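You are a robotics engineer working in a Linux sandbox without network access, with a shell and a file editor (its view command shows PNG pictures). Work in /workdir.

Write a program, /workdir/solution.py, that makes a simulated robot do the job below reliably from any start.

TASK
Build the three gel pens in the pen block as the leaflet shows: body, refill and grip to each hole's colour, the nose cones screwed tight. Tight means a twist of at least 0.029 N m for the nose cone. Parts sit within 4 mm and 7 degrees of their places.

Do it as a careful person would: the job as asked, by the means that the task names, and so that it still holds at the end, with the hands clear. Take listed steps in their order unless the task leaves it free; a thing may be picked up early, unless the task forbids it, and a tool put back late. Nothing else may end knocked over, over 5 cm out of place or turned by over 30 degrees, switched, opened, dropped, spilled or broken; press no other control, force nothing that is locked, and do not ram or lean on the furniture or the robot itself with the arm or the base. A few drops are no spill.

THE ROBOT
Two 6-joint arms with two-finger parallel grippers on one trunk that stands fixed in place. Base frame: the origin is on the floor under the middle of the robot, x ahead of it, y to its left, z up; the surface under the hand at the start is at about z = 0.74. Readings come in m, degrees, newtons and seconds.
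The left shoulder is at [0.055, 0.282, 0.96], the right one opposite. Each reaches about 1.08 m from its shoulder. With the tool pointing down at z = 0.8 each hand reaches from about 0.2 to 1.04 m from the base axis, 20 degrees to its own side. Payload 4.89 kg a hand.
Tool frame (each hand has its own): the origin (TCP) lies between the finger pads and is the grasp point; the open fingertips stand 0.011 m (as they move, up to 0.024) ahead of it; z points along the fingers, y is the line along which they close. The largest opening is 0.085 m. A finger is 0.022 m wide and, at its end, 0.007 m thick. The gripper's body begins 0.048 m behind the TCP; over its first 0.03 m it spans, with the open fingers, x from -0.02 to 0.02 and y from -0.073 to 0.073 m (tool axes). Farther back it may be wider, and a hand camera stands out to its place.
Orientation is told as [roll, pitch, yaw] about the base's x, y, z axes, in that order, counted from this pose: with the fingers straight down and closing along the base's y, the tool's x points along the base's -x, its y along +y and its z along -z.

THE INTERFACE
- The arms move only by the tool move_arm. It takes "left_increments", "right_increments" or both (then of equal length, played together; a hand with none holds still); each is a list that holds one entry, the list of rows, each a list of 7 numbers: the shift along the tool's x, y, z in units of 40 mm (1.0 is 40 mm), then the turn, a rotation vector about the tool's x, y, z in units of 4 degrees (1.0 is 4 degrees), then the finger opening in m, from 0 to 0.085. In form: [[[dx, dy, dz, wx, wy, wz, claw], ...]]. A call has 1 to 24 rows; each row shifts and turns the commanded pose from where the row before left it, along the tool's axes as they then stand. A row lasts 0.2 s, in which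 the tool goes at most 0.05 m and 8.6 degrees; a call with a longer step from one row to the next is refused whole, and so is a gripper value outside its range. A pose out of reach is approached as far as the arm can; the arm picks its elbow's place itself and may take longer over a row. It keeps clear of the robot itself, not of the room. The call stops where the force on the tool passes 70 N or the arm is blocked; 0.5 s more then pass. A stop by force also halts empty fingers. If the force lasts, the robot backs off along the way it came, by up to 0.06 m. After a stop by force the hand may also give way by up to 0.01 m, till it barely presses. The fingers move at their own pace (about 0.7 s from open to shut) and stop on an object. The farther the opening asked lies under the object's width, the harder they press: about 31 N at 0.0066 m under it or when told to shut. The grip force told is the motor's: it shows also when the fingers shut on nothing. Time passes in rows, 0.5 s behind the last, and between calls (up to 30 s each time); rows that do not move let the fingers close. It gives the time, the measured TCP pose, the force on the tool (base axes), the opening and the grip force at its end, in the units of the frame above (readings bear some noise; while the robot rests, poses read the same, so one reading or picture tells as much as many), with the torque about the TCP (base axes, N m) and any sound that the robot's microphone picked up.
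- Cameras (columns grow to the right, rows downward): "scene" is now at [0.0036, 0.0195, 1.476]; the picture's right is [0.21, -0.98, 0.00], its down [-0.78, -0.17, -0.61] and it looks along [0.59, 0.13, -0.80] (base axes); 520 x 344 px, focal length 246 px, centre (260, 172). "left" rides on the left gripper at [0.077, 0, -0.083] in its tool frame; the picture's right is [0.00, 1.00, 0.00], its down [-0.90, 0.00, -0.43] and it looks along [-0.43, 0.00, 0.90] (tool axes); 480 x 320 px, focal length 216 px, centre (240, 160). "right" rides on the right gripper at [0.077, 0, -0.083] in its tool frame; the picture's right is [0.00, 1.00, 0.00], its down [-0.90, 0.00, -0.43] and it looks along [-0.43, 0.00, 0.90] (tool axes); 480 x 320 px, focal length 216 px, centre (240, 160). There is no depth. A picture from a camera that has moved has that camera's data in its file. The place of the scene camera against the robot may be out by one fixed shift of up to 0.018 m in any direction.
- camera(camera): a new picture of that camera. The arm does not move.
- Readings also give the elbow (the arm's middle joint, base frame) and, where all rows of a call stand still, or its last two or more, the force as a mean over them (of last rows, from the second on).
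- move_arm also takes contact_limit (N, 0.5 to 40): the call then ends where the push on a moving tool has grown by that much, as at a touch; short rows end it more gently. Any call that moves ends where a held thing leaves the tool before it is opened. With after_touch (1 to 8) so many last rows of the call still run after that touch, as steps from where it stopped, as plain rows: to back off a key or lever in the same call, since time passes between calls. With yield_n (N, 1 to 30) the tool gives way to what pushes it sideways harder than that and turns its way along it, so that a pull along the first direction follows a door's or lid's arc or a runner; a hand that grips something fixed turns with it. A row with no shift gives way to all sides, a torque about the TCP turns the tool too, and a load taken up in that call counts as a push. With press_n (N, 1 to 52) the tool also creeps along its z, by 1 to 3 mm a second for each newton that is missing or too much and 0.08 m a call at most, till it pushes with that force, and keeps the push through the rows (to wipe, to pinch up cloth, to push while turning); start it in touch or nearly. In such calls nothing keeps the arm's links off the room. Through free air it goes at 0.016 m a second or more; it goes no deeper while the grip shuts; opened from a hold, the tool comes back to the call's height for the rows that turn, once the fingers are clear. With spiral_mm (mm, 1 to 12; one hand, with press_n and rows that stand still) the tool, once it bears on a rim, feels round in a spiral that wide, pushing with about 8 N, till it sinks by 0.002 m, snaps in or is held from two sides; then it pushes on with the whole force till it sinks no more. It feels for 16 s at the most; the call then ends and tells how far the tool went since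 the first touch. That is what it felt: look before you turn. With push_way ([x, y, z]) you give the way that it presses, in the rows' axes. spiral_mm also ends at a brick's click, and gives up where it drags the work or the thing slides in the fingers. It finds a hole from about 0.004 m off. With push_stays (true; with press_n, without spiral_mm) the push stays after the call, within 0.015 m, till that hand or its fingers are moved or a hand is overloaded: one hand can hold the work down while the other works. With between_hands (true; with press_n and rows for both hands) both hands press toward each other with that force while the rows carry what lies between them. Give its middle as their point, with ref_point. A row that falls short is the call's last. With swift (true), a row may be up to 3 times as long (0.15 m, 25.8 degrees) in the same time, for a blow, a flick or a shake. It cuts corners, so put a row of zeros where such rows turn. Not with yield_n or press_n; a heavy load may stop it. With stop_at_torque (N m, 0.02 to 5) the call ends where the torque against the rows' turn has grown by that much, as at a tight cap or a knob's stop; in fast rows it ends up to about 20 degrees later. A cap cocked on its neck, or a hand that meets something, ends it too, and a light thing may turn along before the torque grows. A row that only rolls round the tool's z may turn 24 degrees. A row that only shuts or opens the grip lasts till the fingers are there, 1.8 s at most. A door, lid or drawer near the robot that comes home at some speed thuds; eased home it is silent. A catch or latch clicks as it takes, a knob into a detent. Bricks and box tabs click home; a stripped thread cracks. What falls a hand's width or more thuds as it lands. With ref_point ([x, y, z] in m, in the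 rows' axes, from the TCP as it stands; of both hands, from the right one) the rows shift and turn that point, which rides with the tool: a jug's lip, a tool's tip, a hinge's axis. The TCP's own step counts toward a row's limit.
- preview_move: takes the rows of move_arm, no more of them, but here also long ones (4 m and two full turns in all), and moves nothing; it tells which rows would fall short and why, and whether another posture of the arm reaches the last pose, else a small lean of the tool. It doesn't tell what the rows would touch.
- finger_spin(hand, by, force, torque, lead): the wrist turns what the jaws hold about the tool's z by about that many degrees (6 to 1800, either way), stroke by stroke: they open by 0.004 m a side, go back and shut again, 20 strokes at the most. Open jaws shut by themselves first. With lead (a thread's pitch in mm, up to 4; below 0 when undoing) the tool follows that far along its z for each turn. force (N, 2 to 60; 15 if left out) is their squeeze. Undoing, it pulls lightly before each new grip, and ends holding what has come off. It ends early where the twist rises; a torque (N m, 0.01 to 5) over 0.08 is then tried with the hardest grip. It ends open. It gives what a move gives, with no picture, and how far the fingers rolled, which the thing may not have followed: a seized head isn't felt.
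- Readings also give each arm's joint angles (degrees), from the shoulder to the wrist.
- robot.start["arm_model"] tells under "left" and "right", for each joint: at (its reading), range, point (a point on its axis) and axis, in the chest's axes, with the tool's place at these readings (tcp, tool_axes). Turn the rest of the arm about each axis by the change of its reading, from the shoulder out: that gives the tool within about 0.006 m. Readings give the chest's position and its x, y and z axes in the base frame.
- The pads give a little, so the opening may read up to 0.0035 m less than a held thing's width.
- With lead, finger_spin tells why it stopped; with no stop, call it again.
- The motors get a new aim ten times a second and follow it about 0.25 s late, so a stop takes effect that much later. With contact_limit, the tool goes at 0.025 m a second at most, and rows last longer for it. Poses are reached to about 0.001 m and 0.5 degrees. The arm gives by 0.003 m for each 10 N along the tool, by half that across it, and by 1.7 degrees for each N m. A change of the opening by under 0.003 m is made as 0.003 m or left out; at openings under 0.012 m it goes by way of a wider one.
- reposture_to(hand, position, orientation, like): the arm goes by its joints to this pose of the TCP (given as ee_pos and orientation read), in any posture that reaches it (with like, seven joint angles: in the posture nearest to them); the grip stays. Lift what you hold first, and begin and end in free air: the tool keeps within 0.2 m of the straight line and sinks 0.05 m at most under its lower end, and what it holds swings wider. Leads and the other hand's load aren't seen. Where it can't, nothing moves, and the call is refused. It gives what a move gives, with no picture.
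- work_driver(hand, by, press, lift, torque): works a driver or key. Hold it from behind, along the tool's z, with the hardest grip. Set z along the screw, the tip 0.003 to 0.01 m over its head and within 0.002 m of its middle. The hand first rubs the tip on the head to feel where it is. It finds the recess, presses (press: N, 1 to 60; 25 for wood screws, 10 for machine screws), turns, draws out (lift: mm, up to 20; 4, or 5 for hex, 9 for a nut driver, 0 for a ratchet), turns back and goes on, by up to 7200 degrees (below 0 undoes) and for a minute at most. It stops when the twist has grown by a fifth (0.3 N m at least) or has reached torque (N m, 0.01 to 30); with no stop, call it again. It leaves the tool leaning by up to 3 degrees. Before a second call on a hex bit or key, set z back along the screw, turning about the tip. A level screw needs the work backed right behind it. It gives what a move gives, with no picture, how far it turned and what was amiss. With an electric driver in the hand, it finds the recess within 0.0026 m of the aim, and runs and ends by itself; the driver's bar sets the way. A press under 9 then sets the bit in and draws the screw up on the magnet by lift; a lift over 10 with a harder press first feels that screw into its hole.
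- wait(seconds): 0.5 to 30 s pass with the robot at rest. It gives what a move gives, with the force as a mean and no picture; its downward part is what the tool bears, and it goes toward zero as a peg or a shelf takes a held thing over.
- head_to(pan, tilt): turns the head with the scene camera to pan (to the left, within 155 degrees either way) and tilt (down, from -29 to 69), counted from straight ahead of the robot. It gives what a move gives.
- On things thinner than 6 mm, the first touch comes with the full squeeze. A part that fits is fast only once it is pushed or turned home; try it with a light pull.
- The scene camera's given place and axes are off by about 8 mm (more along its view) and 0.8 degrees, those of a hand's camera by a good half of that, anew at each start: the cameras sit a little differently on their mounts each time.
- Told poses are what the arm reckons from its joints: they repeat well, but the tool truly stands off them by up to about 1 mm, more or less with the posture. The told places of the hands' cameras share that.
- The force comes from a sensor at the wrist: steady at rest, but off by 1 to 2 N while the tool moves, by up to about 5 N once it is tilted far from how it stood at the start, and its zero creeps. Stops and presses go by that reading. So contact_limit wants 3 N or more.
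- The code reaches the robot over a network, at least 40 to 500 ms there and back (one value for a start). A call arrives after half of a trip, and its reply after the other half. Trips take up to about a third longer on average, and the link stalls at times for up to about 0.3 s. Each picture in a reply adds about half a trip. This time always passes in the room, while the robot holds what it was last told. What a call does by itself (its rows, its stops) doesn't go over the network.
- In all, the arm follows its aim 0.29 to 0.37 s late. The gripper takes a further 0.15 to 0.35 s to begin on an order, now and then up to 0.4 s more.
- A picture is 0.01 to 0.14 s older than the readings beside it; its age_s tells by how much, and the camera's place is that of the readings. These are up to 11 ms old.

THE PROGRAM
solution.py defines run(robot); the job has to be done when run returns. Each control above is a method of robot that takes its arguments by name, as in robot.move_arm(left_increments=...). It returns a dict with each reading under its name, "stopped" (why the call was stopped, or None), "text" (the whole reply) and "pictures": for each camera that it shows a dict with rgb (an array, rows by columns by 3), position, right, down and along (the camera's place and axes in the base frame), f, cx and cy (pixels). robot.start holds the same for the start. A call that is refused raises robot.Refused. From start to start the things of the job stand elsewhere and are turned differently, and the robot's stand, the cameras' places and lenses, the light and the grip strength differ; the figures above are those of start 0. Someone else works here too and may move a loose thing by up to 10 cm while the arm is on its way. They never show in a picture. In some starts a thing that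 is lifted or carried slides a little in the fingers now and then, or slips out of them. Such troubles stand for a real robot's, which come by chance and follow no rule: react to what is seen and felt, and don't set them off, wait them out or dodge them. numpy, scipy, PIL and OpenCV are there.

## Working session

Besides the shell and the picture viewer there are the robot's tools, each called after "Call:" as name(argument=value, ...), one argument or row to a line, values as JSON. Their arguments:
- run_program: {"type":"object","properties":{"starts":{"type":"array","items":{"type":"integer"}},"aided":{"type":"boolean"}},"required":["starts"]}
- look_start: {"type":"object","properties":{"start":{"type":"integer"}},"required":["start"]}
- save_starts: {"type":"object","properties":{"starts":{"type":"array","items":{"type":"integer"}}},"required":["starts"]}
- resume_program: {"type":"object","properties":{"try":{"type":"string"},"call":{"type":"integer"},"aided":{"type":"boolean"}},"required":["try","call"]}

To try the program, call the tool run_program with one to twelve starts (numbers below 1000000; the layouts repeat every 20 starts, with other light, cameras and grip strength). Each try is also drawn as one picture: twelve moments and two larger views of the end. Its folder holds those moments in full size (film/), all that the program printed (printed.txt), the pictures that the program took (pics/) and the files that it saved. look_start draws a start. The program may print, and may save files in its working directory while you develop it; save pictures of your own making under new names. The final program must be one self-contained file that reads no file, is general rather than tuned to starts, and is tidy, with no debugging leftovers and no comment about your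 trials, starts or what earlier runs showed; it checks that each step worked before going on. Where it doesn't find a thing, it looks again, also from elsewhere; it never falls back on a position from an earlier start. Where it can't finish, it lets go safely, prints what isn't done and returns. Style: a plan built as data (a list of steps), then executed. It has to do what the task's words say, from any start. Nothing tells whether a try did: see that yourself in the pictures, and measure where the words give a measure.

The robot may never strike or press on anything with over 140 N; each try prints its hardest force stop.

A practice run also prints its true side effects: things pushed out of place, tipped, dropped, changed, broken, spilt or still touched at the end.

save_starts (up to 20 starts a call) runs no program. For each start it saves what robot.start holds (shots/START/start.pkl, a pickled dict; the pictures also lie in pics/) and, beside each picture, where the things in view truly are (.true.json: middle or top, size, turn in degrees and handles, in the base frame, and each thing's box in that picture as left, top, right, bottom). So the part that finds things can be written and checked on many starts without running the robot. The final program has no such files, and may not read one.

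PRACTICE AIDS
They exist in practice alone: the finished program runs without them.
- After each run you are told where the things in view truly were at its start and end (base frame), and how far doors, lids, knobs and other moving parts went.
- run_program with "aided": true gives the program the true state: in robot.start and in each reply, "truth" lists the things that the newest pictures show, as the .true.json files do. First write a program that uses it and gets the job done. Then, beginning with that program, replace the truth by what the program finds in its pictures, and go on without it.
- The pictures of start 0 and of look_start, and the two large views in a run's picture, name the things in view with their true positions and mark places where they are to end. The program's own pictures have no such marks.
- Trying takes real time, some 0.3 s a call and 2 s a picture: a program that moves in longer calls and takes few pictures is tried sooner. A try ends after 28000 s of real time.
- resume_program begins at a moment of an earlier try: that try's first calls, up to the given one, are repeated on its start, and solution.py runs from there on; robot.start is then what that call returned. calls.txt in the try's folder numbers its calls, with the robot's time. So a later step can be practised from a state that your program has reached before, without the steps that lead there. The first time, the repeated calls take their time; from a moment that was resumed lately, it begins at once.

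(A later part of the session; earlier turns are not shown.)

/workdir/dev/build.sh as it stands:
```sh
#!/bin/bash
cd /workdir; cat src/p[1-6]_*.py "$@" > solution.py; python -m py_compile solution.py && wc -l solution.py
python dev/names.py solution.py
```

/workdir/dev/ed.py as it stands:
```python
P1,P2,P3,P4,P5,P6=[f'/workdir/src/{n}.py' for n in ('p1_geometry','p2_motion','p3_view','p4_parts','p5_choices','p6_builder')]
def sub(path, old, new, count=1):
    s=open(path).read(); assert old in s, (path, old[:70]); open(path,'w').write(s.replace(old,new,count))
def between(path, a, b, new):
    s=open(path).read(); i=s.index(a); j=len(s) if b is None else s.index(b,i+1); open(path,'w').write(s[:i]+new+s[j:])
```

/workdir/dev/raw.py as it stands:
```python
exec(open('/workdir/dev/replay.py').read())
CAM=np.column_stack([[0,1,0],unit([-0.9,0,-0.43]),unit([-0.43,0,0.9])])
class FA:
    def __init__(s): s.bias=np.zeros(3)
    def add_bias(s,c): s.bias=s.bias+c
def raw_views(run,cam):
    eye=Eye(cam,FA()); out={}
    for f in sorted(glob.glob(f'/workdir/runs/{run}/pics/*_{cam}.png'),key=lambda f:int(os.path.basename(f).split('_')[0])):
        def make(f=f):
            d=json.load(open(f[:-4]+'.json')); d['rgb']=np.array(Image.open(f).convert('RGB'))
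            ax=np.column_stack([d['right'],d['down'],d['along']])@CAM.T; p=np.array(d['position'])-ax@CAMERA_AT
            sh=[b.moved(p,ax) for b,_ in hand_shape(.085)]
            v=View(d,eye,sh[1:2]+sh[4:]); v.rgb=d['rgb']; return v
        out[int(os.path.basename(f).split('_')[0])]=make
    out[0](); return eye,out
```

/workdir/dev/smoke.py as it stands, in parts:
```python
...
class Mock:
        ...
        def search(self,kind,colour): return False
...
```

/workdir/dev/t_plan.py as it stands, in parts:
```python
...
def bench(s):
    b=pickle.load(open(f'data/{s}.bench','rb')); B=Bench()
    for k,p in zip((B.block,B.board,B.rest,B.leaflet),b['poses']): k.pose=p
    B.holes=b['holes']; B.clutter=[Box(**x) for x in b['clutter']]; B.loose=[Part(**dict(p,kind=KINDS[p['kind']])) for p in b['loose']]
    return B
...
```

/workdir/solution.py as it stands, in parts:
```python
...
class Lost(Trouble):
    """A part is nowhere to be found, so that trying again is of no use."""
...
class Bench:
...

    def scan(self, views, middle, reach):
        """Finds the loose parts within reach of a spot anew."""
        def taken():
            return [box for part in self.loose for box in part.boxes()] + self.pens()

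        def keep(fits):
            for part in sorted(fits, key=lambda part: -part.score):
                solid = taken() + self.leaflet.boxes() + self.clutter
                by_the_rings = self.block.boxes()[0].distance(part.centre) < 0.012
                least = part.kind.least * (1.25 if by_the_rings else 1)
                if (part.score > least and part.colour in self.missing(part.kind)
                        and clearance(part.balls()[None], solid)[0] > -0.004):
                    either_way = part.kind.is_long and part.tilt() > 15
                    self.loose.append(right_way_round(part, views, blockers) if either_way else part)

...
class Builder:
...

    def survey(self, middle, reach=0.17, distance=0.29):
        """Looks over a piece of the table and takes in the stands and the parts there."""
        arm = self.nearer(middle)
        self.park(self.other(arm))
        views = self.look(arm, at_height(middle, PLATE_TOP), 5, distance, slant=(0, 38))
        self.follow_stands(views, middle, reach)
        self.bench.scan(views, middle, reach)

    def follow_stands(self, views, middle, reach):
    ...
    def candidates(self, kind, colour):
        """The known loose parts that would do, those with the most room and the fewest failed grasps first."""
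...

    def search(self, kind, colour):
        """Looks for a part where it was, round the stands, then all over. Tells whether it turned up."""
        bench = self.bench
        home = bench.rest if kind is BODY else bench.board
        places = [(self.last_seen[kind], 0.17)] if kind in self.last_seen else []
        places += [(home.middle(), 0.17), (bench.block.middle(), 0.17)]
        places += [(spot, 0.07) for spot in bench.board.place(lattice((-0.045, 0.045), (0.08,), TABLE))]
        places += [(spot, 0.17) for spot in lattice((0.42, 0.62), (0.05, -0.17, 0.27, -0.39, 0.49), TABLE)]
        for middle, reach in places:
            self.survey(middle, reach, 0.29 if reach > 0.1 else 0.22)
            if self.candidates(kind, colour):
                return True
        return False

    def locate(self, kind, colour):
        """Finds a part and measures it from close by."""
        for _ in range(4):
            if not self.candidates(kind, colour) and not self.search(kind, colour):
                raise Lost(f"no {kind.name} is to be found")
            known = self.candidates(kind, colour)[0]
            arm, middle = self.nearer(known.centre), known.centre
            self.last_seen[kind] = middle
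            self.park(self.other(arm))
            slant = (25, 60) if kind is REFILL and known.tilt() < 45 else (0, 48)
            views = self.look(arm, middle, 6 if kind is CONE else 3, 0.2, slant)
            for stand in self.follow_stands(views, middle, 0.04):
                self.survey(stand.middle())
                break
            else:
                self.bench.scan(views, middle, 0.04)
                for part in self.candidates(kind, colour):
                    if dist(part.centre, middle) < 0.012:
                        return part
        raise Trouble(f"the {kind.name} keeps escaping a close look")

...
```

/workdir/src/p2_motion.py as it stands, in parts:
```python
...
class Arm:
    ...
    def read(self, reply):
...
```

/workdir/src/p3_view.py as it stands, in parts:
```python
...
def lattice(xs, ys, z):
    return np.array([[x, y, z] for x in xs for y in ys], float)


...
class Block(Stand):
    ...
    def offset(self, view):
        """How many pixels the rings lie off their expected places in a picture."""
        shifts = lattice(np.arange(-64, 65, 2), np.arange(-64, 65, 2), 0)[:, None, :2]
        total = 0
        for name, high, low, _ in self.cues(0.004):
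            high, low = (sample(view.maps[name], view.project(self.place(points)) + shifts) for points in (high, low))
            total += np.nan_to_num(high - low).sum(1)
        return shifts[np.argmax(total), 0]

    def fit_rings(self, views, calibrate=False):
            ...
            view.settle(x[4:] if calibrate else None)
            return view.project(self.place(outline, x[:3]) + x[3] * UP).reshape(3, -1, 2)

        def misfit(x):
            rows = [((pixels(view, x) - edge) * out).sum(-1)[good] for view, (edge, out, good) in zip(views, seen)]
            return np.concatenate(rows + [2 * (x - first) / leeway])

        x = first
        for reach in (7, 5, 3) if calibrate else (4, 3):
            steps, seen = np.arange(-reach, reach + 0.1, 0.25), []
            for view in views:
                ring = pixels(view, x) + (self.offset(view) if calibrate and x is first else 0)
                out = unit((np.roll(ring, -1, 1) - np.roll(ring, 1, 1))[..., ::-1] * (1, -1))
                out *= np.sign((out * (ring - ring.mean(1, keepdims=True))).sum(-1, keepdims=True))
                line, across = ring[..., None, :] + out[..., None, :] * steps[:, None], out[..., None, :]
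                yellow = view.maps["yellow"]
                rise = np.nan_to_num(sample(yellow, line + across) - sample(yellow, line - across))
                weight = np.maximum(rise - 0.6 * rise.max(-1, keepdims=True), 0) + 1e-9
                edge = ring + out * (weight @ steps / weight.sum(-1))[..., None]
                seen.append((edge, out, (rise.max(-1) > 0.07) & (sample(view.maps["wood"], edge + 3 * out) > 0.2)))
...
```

```bash
cd /workdir; export OMP_NUM_THREADS=1 OPENBLAS_NUM_THREADS=1; python - <<'E'
exec(open('/workdir/dev/ed.py').read())
sub(P3,"lattice(np.arange(-64, 65, 2), np.arange(-64, 65, 2), 0)","lattice(np.arange(-44, 45, 2), np.arange(-44, 45, 2), 0)")
sub(P3,"        return shifts[np.argmax(total), 0]","        return shifts[np.argmax(total / (1 + (shifts ** 2).sum((1, 2)) / 50 ** 2)), 0]")
sub(P3,"for reach in (7, 5, 3) if calibrate else (4, 3):","for reach in (7, 7, 5, 3) if calibrate else (4, 3):")
sub(P3,"(self.offset(view) if calibrate and x is first else 0)","(self.offset(view) if reach == 7 else 0)")
E
(python dev/t_cal.py 105 106 107 108 109 100 101 102 103 104 | grep bad > /tmp/a.txt &  python dev/t_cal.py 109 108 107 106 105 104 103 102 101 100 | grep bad > /tmp/b.txt; wait); cat /tmp/a.txt /tmp/b.txt
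```

```text
  bad 105 left 4 sc 2.2 p0 [15. -3.] 0 p1 [15. -5.] -1 [(0, 0), (0, -2), (-4, -16), (-4, -12), (0, 0), (-4, 0), (0, -6), (-10, 6)] lens [28.2 12.2 -4.5] [ 2.  -3.8 -1.1] d [-16.4 -11.4  -1.1]
  bad 105 right 3 sc 2.21 p0 [ 22. -10.] 0 p1 [21. -8.] 1 [(0, 2), (0, 0), (-8, 10), (4, -2), (-8, 22), (-14, 20), (-4, 20), (18, 30)] lens [ -5.3 -10.5  15.1] [ 1.5 -1.9  0.2] d [ 8.5 12.8  4.6]
  bad 106 left 4 sc 2.08 p0 [-23.  17.] -2 p1 [-21.  17.] -2 [(2, 0), (0, 0), (2, 8), (-4, 14), (-2, 6), (6, -4), (-12, -2), (-22, 18)] lens [-4.5 -6.7  0.9] [ 0.6 -1.4  0.1] d [ 13.7  10.6 -10. ]
  bad 107 left 2 sc 2.22 p0 [16. 11.] 1 p1 [16. 10.] 1 [(0, 0), (0, 0), (-2, -2), (4, 18), (2, 4), (-6, 26), (-30, 16), (-12, 22)] lens [5.7 6.1 4.1] [ 2.6  1.8 -2.2] d [-9.3  6.4 -4.1]
  bad 107 left 3 sc 1.83 p0 [ -0. -20.] 0 p1 [ -2. -20.] 0 [(-2, 0), (-2, 2), (4, -4), (-22, -8), (-2, -4), (-24, -20), (4, -34), (4, 6)] lens [  0.6  16.  -18.9] [-0.8 -0.3  2.5] d [  0.1 -11.5 -11.2]
  bad 107 right 3 sc 1.81 p0 [-17.   3.] -1 p1 [-19.  -2.] -1 [(2, -2), (2, 0), (2, -16), (-6, 6), (26, -4), (-40, -16), (-12, -24), (-30, -14)] lens [18.3 -0.5  8.3] [-1.4 -0.  -4.2] d [-15.5  -3.3  -1.9]
  bad 107 right 4 sc 1.94 p0 [ -3. -17.] -1 p1 [ -4. -17.] -1 [(0, 0), (0, 0), (-16, -2), (0, 6), (-30, 16), (-28, 22), (-24, 10), (-24, 18)] lens [ 7.1 -2.1 14.4] [ 3.7  1.7 -0.3] d [-17.1   8.5  -5.9]
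  bad 108 left 4 sc 1.17 p0 [ 13. -19.] 0 p1 [  4. -20.] 1 [(-6, 2), (-6, 6), (2, 0), (16, -2), (18, -24), (-8, 28), (-10, -30), (-24, 14)] lens [ -3.3  25.8 -24.3] [ 5.5 -0.6 10.4] d [ -9.4  -0.3 -17.7]
  bad 108 right 3 sc 2.02 p0 [-19.   5.] 2 p1 [-17.   6.] 1 [(0, 0), (0, 0), (8, -18), (0, 0), (2, -22), (-18, -26), (-8, 0), (-30, -16)] lens [ 7.8  4.6 12. ] [-1.   1.2 -1.2] d [-13.   -8.5   4.1]
  bad 109 left 4 sc 2.24 p0 [-10. -21.] 2 p1 [ -9. -22.] 2 [(0, 0), (0, 2), (0, -4), (-20, -14), (2, -6), (26, -40), (16, -44), (-20, 2)] lens [-1.4 20.  -1.4] [-0.2 -1.2  1.6] d [  0.6 -20.    0.4]
  bad 100 left 2 sc 2.13 p0 [ 23. -11.] 0 p1 [ 21. -10.] 1 [(-2, 0), (0, 0), (-2, -24), (-6, -16), (2, -6), (-10, 4), (0, -20), (-16, 8)] lens [16.3  6.6  3.7] [-0.   1.3  0.2] d [-7.  -8.9 -4. ]
  bad 100 left 3 sc 2.24 p0 [32. 13.] 0 p1 [31. 13.] 2 [(0, 0), (2, 0), (-28, -20), (12, 28), (-6, 0), (6, 10), (12, 18), (4, 28)] lens [-12.6 -25.4 -22.2] [-3.8 -2.1  3. ] d [-12.3  10.2  -0.6]
  bad 100 left 4 sc 1.52 p0 [ 14. -19.] -2 p1 [ 14. -19.] -1 [(0, 0), (2, 2), (12, -18), (4, -16), (4, -4), (-14, 0), (12, -14), (-20, 2)] lens [10.1 11.9 13.2] [ 0.2  1.8 -1.1] d [ -3.2 -14.8 -13.1]
  bad 100 right 2 sc 2.22 p0 [-20.  -1.] 1 p1 [-19.   0.] 1 [(0, 0), (0, 2), (-2, -10), (4, -8), (-20, -22), (-12, 12), (-20, 4), (2, -2)] lens [ 13.4   3.5 -14.3] [-1.5  0.4  1.2] d [-11.1  -4.2   1.7]
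  bad 100 right 3 sc 1.88 p0 [  2. -23.] 0 p1 [  0. -24.] -1 [(2, 0), (2, -2), (-24, 2), (-18, 0), (-34, 24), (18, 18), (10, 10), (-8, 4)] lens [ 10.9 -11.9  -6.2] [ 1.4 -0.1  0.1] d [-8.5 13.6 -0.1]
  bad 101 left 1 sc 2.04 p0 [-10. -14.] 0 p1 [ -8. -15.] 0 [(2, 0), (0, 0), (16, 0), (-10, -10), (-4, -4), (-6, -4), (-2, -4), (-6, -20)] lens [  2.1  15.  -34.9] [-2.1 -2.6 -0.1] d [ 3.8 -6.6  2.5]
  bad 101 left 4 sc 1.66 p0 [ 11. -24.] 1 p1 [ 14. -20.] 0 [(2, -4), (0, -2), (8, -24), (-28, 6), (-6, 2), (-14, 2), (0, 0), (-40, -14)] lens [17.6 10.1  6.7] [-1.5 -0.2  1. ] d [-19.5  -4.   -2.1]
  bad 101 right 0 sc 2.08 p0 [ 11. -14.] 0 p1 [ 10. -14.] 0 [(0, 0), (2, 0), (8, 2), (-6, 4), (-10, 8), (-12, 8), (-12, 8), (0, 24)] lens [ -7.1 -19.   -5.5] [-1.4  1.   0.3] d [ 0.  0. -0.]
  bad 101 right 2 sc 2.19 p0 [ 16. -16.] 0 p1 [ 16. -16.] 0 [(0, 0), (0, 0), (16, 2), (-12, 6), (-14, 14), (-20, 16), (-12, 14), (2, 34)] lens [ -4.2 -20.5   5.3] [ 0.  -0.5 -0.9] d [-2.2  9.2 -7.4]
  bad 101 right 4 sc 1.27 p0 [ 16. -34.] 0 p1 [ 15. -32.] -2 [(0, 2), (-2, -2), (14, 8), (-14, 8), (-32, 12), (-34, 16), (-30, 12), (4, -8)] lens [ 10.1 -22.3 -12.8] [ 1.9 -1.5  0.3] d [-13.1  11.7   9.6]
  bad 102 left 2 sc 2.28 p0 [-15.  10.] 0 p1 [-13.  10.] 0 [(0, 0), (0, 0), (22, 22), (16, 22), (0, 0), (8, -4), (8, 20), (8, -4)] lens [-17.4  -4.2  -6. ] [0.5 0.4 0.1] d [11.9  1.2 -1.3]
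  bad 102 left 4 sc 2.24 p0 [-22.  11.] -2 p1 [-21.  11.] -2 [(0, 0), (-2, 0), (38, 26), (26, 24), (-4, 2), (2, -6), (18, 32), (10, -6)] lens [-17.2  -8.4   5.8] [ 0.2 -0.6 -1. ] d [16.8  6.9 -8.3]
  bad 102 right 3 sc 1.66 p0 [ -2. -17.] 1 p1 [ -2. -18.] 1 [(0, 0), (0, -2), (-18, 2), (2, 2), (-28, 6), (8, -18), (-6, -6), (-14, 26)] lens [  9.7  -6.8 -12. ] [1.1 0.5 0.7] d [-6.4  4.6 13.9]
  bad 102 right 4 sc 2.22 p0 [ 17. -13.] 1 p1 [ 17. -13.] 1 [(0, 0), (0, 0), (-16, 10), (-2, 4), (-4, 32), (40, 4), (0, -2), (-10, -4)] lens [ -7.4  -4.8 -23.1] [0.7 1.6 0.9] d [ 7.5 17.9  4.7]
  bad 103 left 2 sc 2.24 p0 [-17.   7.] 2 p1 [-18.   7.] 2 [(-2, 0), (0, 0), (-4, 10), (6, -2), (0, 0), (38, 16), (34, -8), (30, -6)] lens [-16.9  -2.8  -1.9] [ 0.2 -0.6  1. ] d [11.5  2.8  1.8]
  bad 103 right 4 sc 1.9 p0 [-2. 25.] -1 p1 [-3. 23.] 0 [(0, 0), (0, 0), (20, -4), (4, -2), (30, -22), (34, -32), (-4, 2), (24, -4)] lens [ -7.   14.4 -23.1] [-1.6 -0.7 -0.1] d [  3.8 -17.9   8.1]
  bad 104 left 4 sc 2.15 p0 [23. -9.] 2 p1 [23. -6.] 2 [(0, -2), (0, 0), (-10, -22), (-18, 22), (0, 2), (-6, 8), (2, -2), (-18, 14)] lens [23.   0.5  3.8] [-0.1  0.6  0. ] d [-18.9   2.8  -5.9]
  bad 104 right 4 sc 1.84 p0 [-21.   3.] -179 p1 [-12.  15.] -179 [(-10, 4), (-12, 8), (6, -8), (-6, -4), (-2, 2), (0, 0), (0, 2), (22, 2)] lens [17.2  2.5 -2.6] [-2.6 -0.7  2. ] d [-18.   -5.6  -6.6]
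  bad 109 right 2 sc 2.25 p0 [-9. 13.] 1 p1 [-8. 14.] 1 [(0, 0), (0, 0), (14, -10), (12, -6), (10, -4), (-4, -2), (4, 0), (12, -8)] lens [-4.5 44.1 -3.1] [ 4.9 -0.1 -0.8] d [ -0.9 -11.9  -1.2]
  bad 109 right 3 sc 1.95 p0 [ 21. -10.] 1 p1 [ 18. -11.] 1 [(2, 0), (2, -2), (-12, 16), (-8, 18), (-6, 8), (12, 4), (-4, 0), (-8, 18)] lens [-15.2  -5.9  -5.8] [ 2.6 -0.1  2.3] d [ 8.5 12.8  4.6]
  bad 109 right 4 sc 2.03 p0 [-5. 11.] 0 p1 [-5. 14.] 1 [(-2, 2), (2, 2), (14, -4), (18, -4), (12, -6), (2, -4), (2, 0), (16, -2)] lens [-3.8 40.3 -6.1] [ 3.6  0.1 -0. ] d [ 10.6 -12.9  11. ]
  bad 108 left 4 sc 1.8 p0 [-19.  12.] -1 p1 [-16.  15.] -2 [(2, -4), (0, -2), (4, 6), (18, -14), (0, 2), (30, 0), (38, 26), (36, 4)] lens [-15.2  -8.4  14.2] [ 0.9 -0.7 -0. ] d [ 13.7  10.6 -10. ]
  bad 108 right 3 sc 1.58 p0 [13. 18.] -2 p1 [10. 16.] -2 [(2, 0), (2, 2), (26, 8), (0, -2), (26, 8), (32, -4), (2, 0), (-4, 10)] lens [-15.1   2.8   8.8] [-0.7 -0.1 -1.8] d [14.9 -0.9 -5.8]
  bad 107 left 2 sc 2.22 p0 [16. 11.] 1 p1 [16. 10.] 1 [(0, 0), (0, 0), (-2, -2), (4, 18), (2, 4), (-6, 26), (-30, 16), (-12, 22)] lens [5.7 6.1 4.1] [ 2.6  1.8 -2.2] d [-9.3  6.4 -4.1]
  bad 107 left 3 sc 1.83 p0 [ -0. -20.] 0 p1 [ -2. -20.] 0 [(-2, 0), (-2, 2), (4, -4), (-22, -8), (-2, -4), (-24, -20), (4, -34), (4, 6)] lens [  0.6  16.  -18.9] [-0.8 -0.3  2.5] d [  0.1 -11.5 -11.2]
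  bad 107 right 3 sc 1.81 p0 [-17.   3.] -1 p1 [-19.  -2.] -1 [(2, -2), (2, 0), (2, -16), (-6, 6), (26, -4), (-40, -16), (-12, -24), (-30, -14)] lens [18.3 -0.5  8.3] [-1.4 -0.  -4.2] d [-15.5  -3.3  -1.9]
  bad 107 right 4 sc 1.94 p0 [ -3. -17.] -1 p1 [ -4. -17.] -1 [(0, 0), (0, 0), (-16, -2), (0, 6), (-30, 16), (-28, 22), (-24, 10), (-24, 18)] lens [ 7.1 -2.1 14.4] [ 3.7  1.7 -0.3] d [-17.1   8.5  -5.9]
  bad 106 right 3 sc 2.26 p0 [-21.   2.] 2 p1 [-21.   2.] 2 [(0, 0), (2, 0), (-10, 0), (4, 0), (-34, -6), (-18, -28), (-10, -32), (-14, -34)] lens [15.8 -6.8  2.3] [-4.7  0.   0.4] d [-13.   -8.5   4.1]
  bad 105 left 4 sc 2.16 p0 [ -6. -18.] 2 p1 [ -7. -19.] 1 [(0, 2), (0, 0), (18, -6), (18, -2), (0, -2), (-12, -4), (12, -6), (-18, -14)] lens [-2.6 19.6  1.7] [-0.1 -0.2  1.2] d [  0.6 -20.    0.4]
  bad 105 right 3 sc 0.95 p0 [-14.   6.] -1 p1 [-14.  14.] 0 [(-2, 4), (-4, 8), (16, -4), (-22, 4), (6, 2), (-2, -6), (18, -2), (-16, 12)] lens [ 8.9 -3.9  6.7] [-1.1 -0.3  0.8] d [-13.4  -2.2  -8.4]
  bad 105 right 4 sc 0.77 p0 [-25.  55.] 0 p1 [-25.  52.] -5 [(2, -2), (-2, 0), (12, 0), (-14, -10), (6, 16), (-10, 8), (16, 12), (22, -2)] lens [-1.2 -1.5 30.6] [ 0.4 -2.9  0.2] d [  3.2   6.3 -18.7]
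  bad 104 left 2 sc 2.22 p0 [ 17. -11.] 0 p1 [ 16. -10.] -1 [(0, 0), (0, 0), (-2, -18), (-16, 10), (0, 0), (-6, 2), (2, -2), (-14, 8)] lens [11.1  7.5 -1.8] [-0.   1.5 -0.4] d [-7.  -8.9 -4. ]
  bad 104 left 3 sc 2.05 p0 [28. 13.] 0 p1 [28. 16.] 0 [(0, -2), (2, 0), (-30, -14), (8, 28), (0, 2), (10, 10), (-6, 0), (6, 22)] lens [ 27.8 -24.4  13.9] [ 0.5 -1.9  1.6] d [-12.3  10.2  -0.6]
  bad 104 left 4 sc 1.97 p0 [  9. -15.] -2 p1 [  8. -15.] -2 [(0, 0), (0, 0), (8, -12), (-20, 0), (-2, 0), (-14, -2), (6, 0), (-16, 0)] lens [ 1.8 22.8 -8.9] [-0.1  2.3 -0.1] d [ -3.2 -14.8 -13.1]
  bad 104 right 3 sc 2.27 p0 [  8. -22.] -180 p1 [-11. -21.] -181 [(12, 8), (14, 6), (-10, 2), (-4, 0), (0, 4), (-12, 2), (4, -2), (-28, 22)] lens [  5.6 -17.5   6.1] [ 1.2  0.1 -0.5] d [-8.5 13.6 -0.1]
  bad 103 left 4 sc 2.19 p0 [  7. -15.] 2 p1 [  8. -14.] 1 [(0, 0), (0, 0), (4, -8), (-8, 2), (2, -4), (-14, -24), (-24, -16), (-28, -10)] lens [10.9  8.8  2.5] [-0.4 -0.6  2.7] d [-19.5  -4.   -2.1]
  bad 103 right 4 sc 1.25 p0 [  5. -24.] 1 p1 [  7. -25.] 0 [(2, 0), (-2, -6), (-38, 8), (0, 2), (-30, 12), (-22, 28), (-12, -6), (-30, 12)] lens [ 10.7 -17.  -16.9] [ 0.3 -0.6  0. ] d [-13.1  11.7   9.6]
  bad 102 left 2 sc 2.28 p0 [-15.  10.] 0 p1 [-13.  10.] 0 [(0, 0), (0, 0), (22, 22), (16, 22), (0, 0), (8, -4), (8, 20), (8, -4)] lens [-17.4  -4.2  -6. ] [0.5 0.4 0.1] d [11.9  1.2 -1.3]
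  bad 102 left 4 sc 2.24 p0 [-22.  11.] -2 p1 [-21.  11.] -2 [(0, 0), (-2, 0), (38, 26), (26, 24), (-4, 2), (2, -6), (18, 32), (10, -6)] lens [-17.2  -8.4   5.8] [ 0.2 -0.6 -1. ] d [16.8  6.9 -8.3]
  bad 102 right 3 sc 1.66 p0 [ -2. -17.] 1 p1 [ -2. -18.] 1 [(0, 0), (0, -2), (-18, 2), (2, 2), (-28, 6), (8, -18), (-6, -6), (-14, 26)] lens [  9.7  -6.8 -12. ] [1.1 0.5 0.7] d [-6.4  4.6 13.9]
  bad 102 right 4 sc 2.22 p0 [ 17. -13.] 1 p1 [ 17. -13.] 1 [(0, 0), (0, 0), (-16, 10), (-2, 4), (-4, 32), (40, 4), (0, -2), (-10, -4)] lens [ -7.4  -4.8 -23.1] [0.7 1.6 0.9] d [ 7.5 17.9  4.7]
  bad 101 right 0 sc 2.08 p0 [ 11. -14.] 0 p1 [ 10. -14.] 0 [(0, 0), (2, 0), (8, 2), (-6, 4), (-10, 8), (-12, 8), (-12, 8), (0, 24)] lens [ -7.1 -19.   -5.5] [-1.4  1.   0.3] d [-0. -0.  0.]
  bad 101 right 1 sc 1.65 p0 [ 22. -13.] 0 p1 [ 19. -17.] 1 [(2, -2), (4, -4), (14, 0), (-6, 4), (-12, 12), (-8, 16), (-16, 12), (12, 36)] lens [-11.1 -14.2  -8.4] [ 0.9 -0.1 -0.6] d [5.7 1.8 5.3]
  bad 101 right 2 sc 1.38 p0 [ 12. -25.] -1 p1 [  7. -27.] -2 [(4, 0), (4, -2), (16, 8), (-6, 2), (-22, 4), (-22, 6), (-22, 6), (36, 36)] lens [  3.  -19.2 -12.1] [ 0.7 -0.  -0.2] d [-6.   5.8  8.6]
  bad 100 left 2 sc 2.24 p0 [  9. -13.] 0 p1 [ -4. -16.] 0 [(-10, 4), (-12, 4), (0, 0), (2, 2), (-6, -2), (-20, 0), (-2, -2), (-28, -4)] lens [10.   2.9 -7.2] [-2.3  0.4 -0.4] d [-4.8 -9.3  6. ]
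  bad 100 left 4 sc 1.81 p0 [30. -9.] 2 p1 [28. -9.] 1 [(-2, 0), (0, 2), (-8, -26), (-10, -12), (0, -4), (-8, 10), (-2, -22), (-20, 18)] lens [26.5  0.1  9.8] [-0.1  0.5  1.4] d [-18.9   2.8  -5.9]
  bad 100 right 4 sc 2.22 p0 [-28.   1.] 2 p1 [-27.   0.] 2 [(0, 0), (2, 0), (2, -16), (2, -12), (-26, -28), (-20, 18), (-20, 6), (2, -8)] lens [19.1  7.2 -9.2] [-1.7  0.3  2.2] d [-18.   -5.6  -6.6]
```

```bash
cd /workdir; export OMP_NUM_THREADS=1 OPENBLAS_NUM_THREADS=1; python - <<'E'
exec(open('/workdir/dev/ed.py').read())
sub(P3,"lattice(np.arange(-44, 45, 2), np.arange(-44, 45, 2), 0)","lattice(np.arange(-40, 41, 2), np.arange(-40, 41, 2), 0)")
sub(P3,"        return shifts[np.argmax(total / (1 + (shifts ** 2).sum((1, 2)) / 50 ** 2)), 0]","        return shifts[np.argmax(total), 0]")
sub(P3,"for reach in (7, 7, 5, 3) if calibrate else (4, 3):","for reach in (7, 5, 3) if calibrate else (4, 3):")
sub(P3,"(self.offset(view) if reach == 7 else 0)","(self.offset(view) if calibrate and x is first else 0)")

sub(P4,'''    def scan(self, views, middle, reach):
        """Finds the loose parts within reach of a spot anew."""''','''    def scan(self, views, middle, reach, faint=None):
        """Finds the loose parts within reach of a spot anew. Of the kind `faint`, a poorer match will do."""''')
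sub(P4,"least = part.kind.least * (1.25 if by_the_rings else 1)","least = part.kind.least * (1.25 if by_the_rings else 1) * (0.82 if part.kind is faint else 1)")
sub(P6,"    def survey(self, middle, reach=0.17, distance=0.29):","    def survey(self, middle, reach=0.17, distance=0.29, faint=None):")
sub(P6,"        self.bench.scan(views, middle, reach)\n","        self.bench.scan(views, middle, reach, faint)\n")
sub(P6,"    def search(self, kind, colour):","    def search(self, kind, colour, faint=None):")
sub(P6,"self.survey(middle, reach, 0.29 if reach > 0.1 else 0.22)","self.survey(middle, reach, 0.29 if reach > 0.1 else 0.22, faint)")
sub(P6,'''        """Finds a part and measures it from close by."""
        for _ in range(4):
            if not self.candidates(kind, colour) and not self.search(kind, colour):
                raise Lost(f"no {kind.name} is to be found")
''','''        """Finds a part and measures it from close by. Where no clear match holds up, a faint one will do."""
        faint = None
        for rounds in range(5):
            faint = kind if rounds > 1 else faint
            while not self.candidates(kind, colour) and not self.search(kind, colour, faint):
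                if faint:
                    raise Lost(f"no {kind.name} is to be found")
                faint = kind
''')
sub(P6,"self.bench.scan(views, middle, 0.04)","self.bench.scan(views, middle, 0.04, faint)")
E
sed -i "s/        if f<.7: print('  bad'.*/        if f<.7: print('  bad',s,cam,k)/" dev/t_cal.py
grep -n "scan\|survey\|search" dev/debug.py dev/smoke.py | head; dev/build.sh; awk 'length>120' solution.py; python dev/t_cal.py 101; cat dev/smokeall.sh; dev/smokeall.sh 20 21
```

```text
dev/debug.py:69:_wrap(Builder, 'search', None, lambda b, k, c: f' search {k.name} {c}')
dev/debug.py:70:_wrap(Builder, 'survey', lambda o, b, m, *a, **k: f" survey {m[:2]*1000}: " + ', '.join(f"{(p.colour or '')[:2]}{p.kind.name[0]} {p.score:.2f}" for p in b.bench.loose))
dev/smoke.py:43:            K.block.found=K.leaflet.seen_close=True; K.shows=lambda *a:True; K.refill_inverted=lambda *a:False; K.grip_rise=lambda *a:0; K.follow=lambda *a:0; K.scan=lambda *a,**k:None
dev/smoke.py:46:        def search(self,kind,colour): return False
2129 solution.py
unused: []
101 0.85/1.0 0.85/1.0 0.86/1.0 0.85/1.0 0.85/1.0 | 0.95/1.0 0.95/1.1 0.95/1.0 0.95/1.0 0.96/1.0 |
#!/bin/bash
cd /workdir; export OMP_NUM_THREADS=1 OPENBLAS_NUM_THREADS=1
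printf '%s\n' "$@" | xargs -P2 -n1 python -W ignore dev/smoke.py 2>&1 | sed -E 's/(aside n ){5,}/aside n ×many /' | cut -c1-330
21 t 2014 calls 593 pics 139 cpu 99 aside n aside n aside n | All three pens are built.
20 t 2057 calls 594 pics 133 cpu 112 aside n aside n | All three pens are built.
```

```bash
cd /workdir; sed -i 's/def search(self,kind,colour): return False/def search(self,kind,colour,faint=None): return False/' dev/smoke.py; df -h . | tail -1; cp solution.py /tmp/sol_033.py
```

```text
/dev/vda        252G  6.4G   75G   8% /
```

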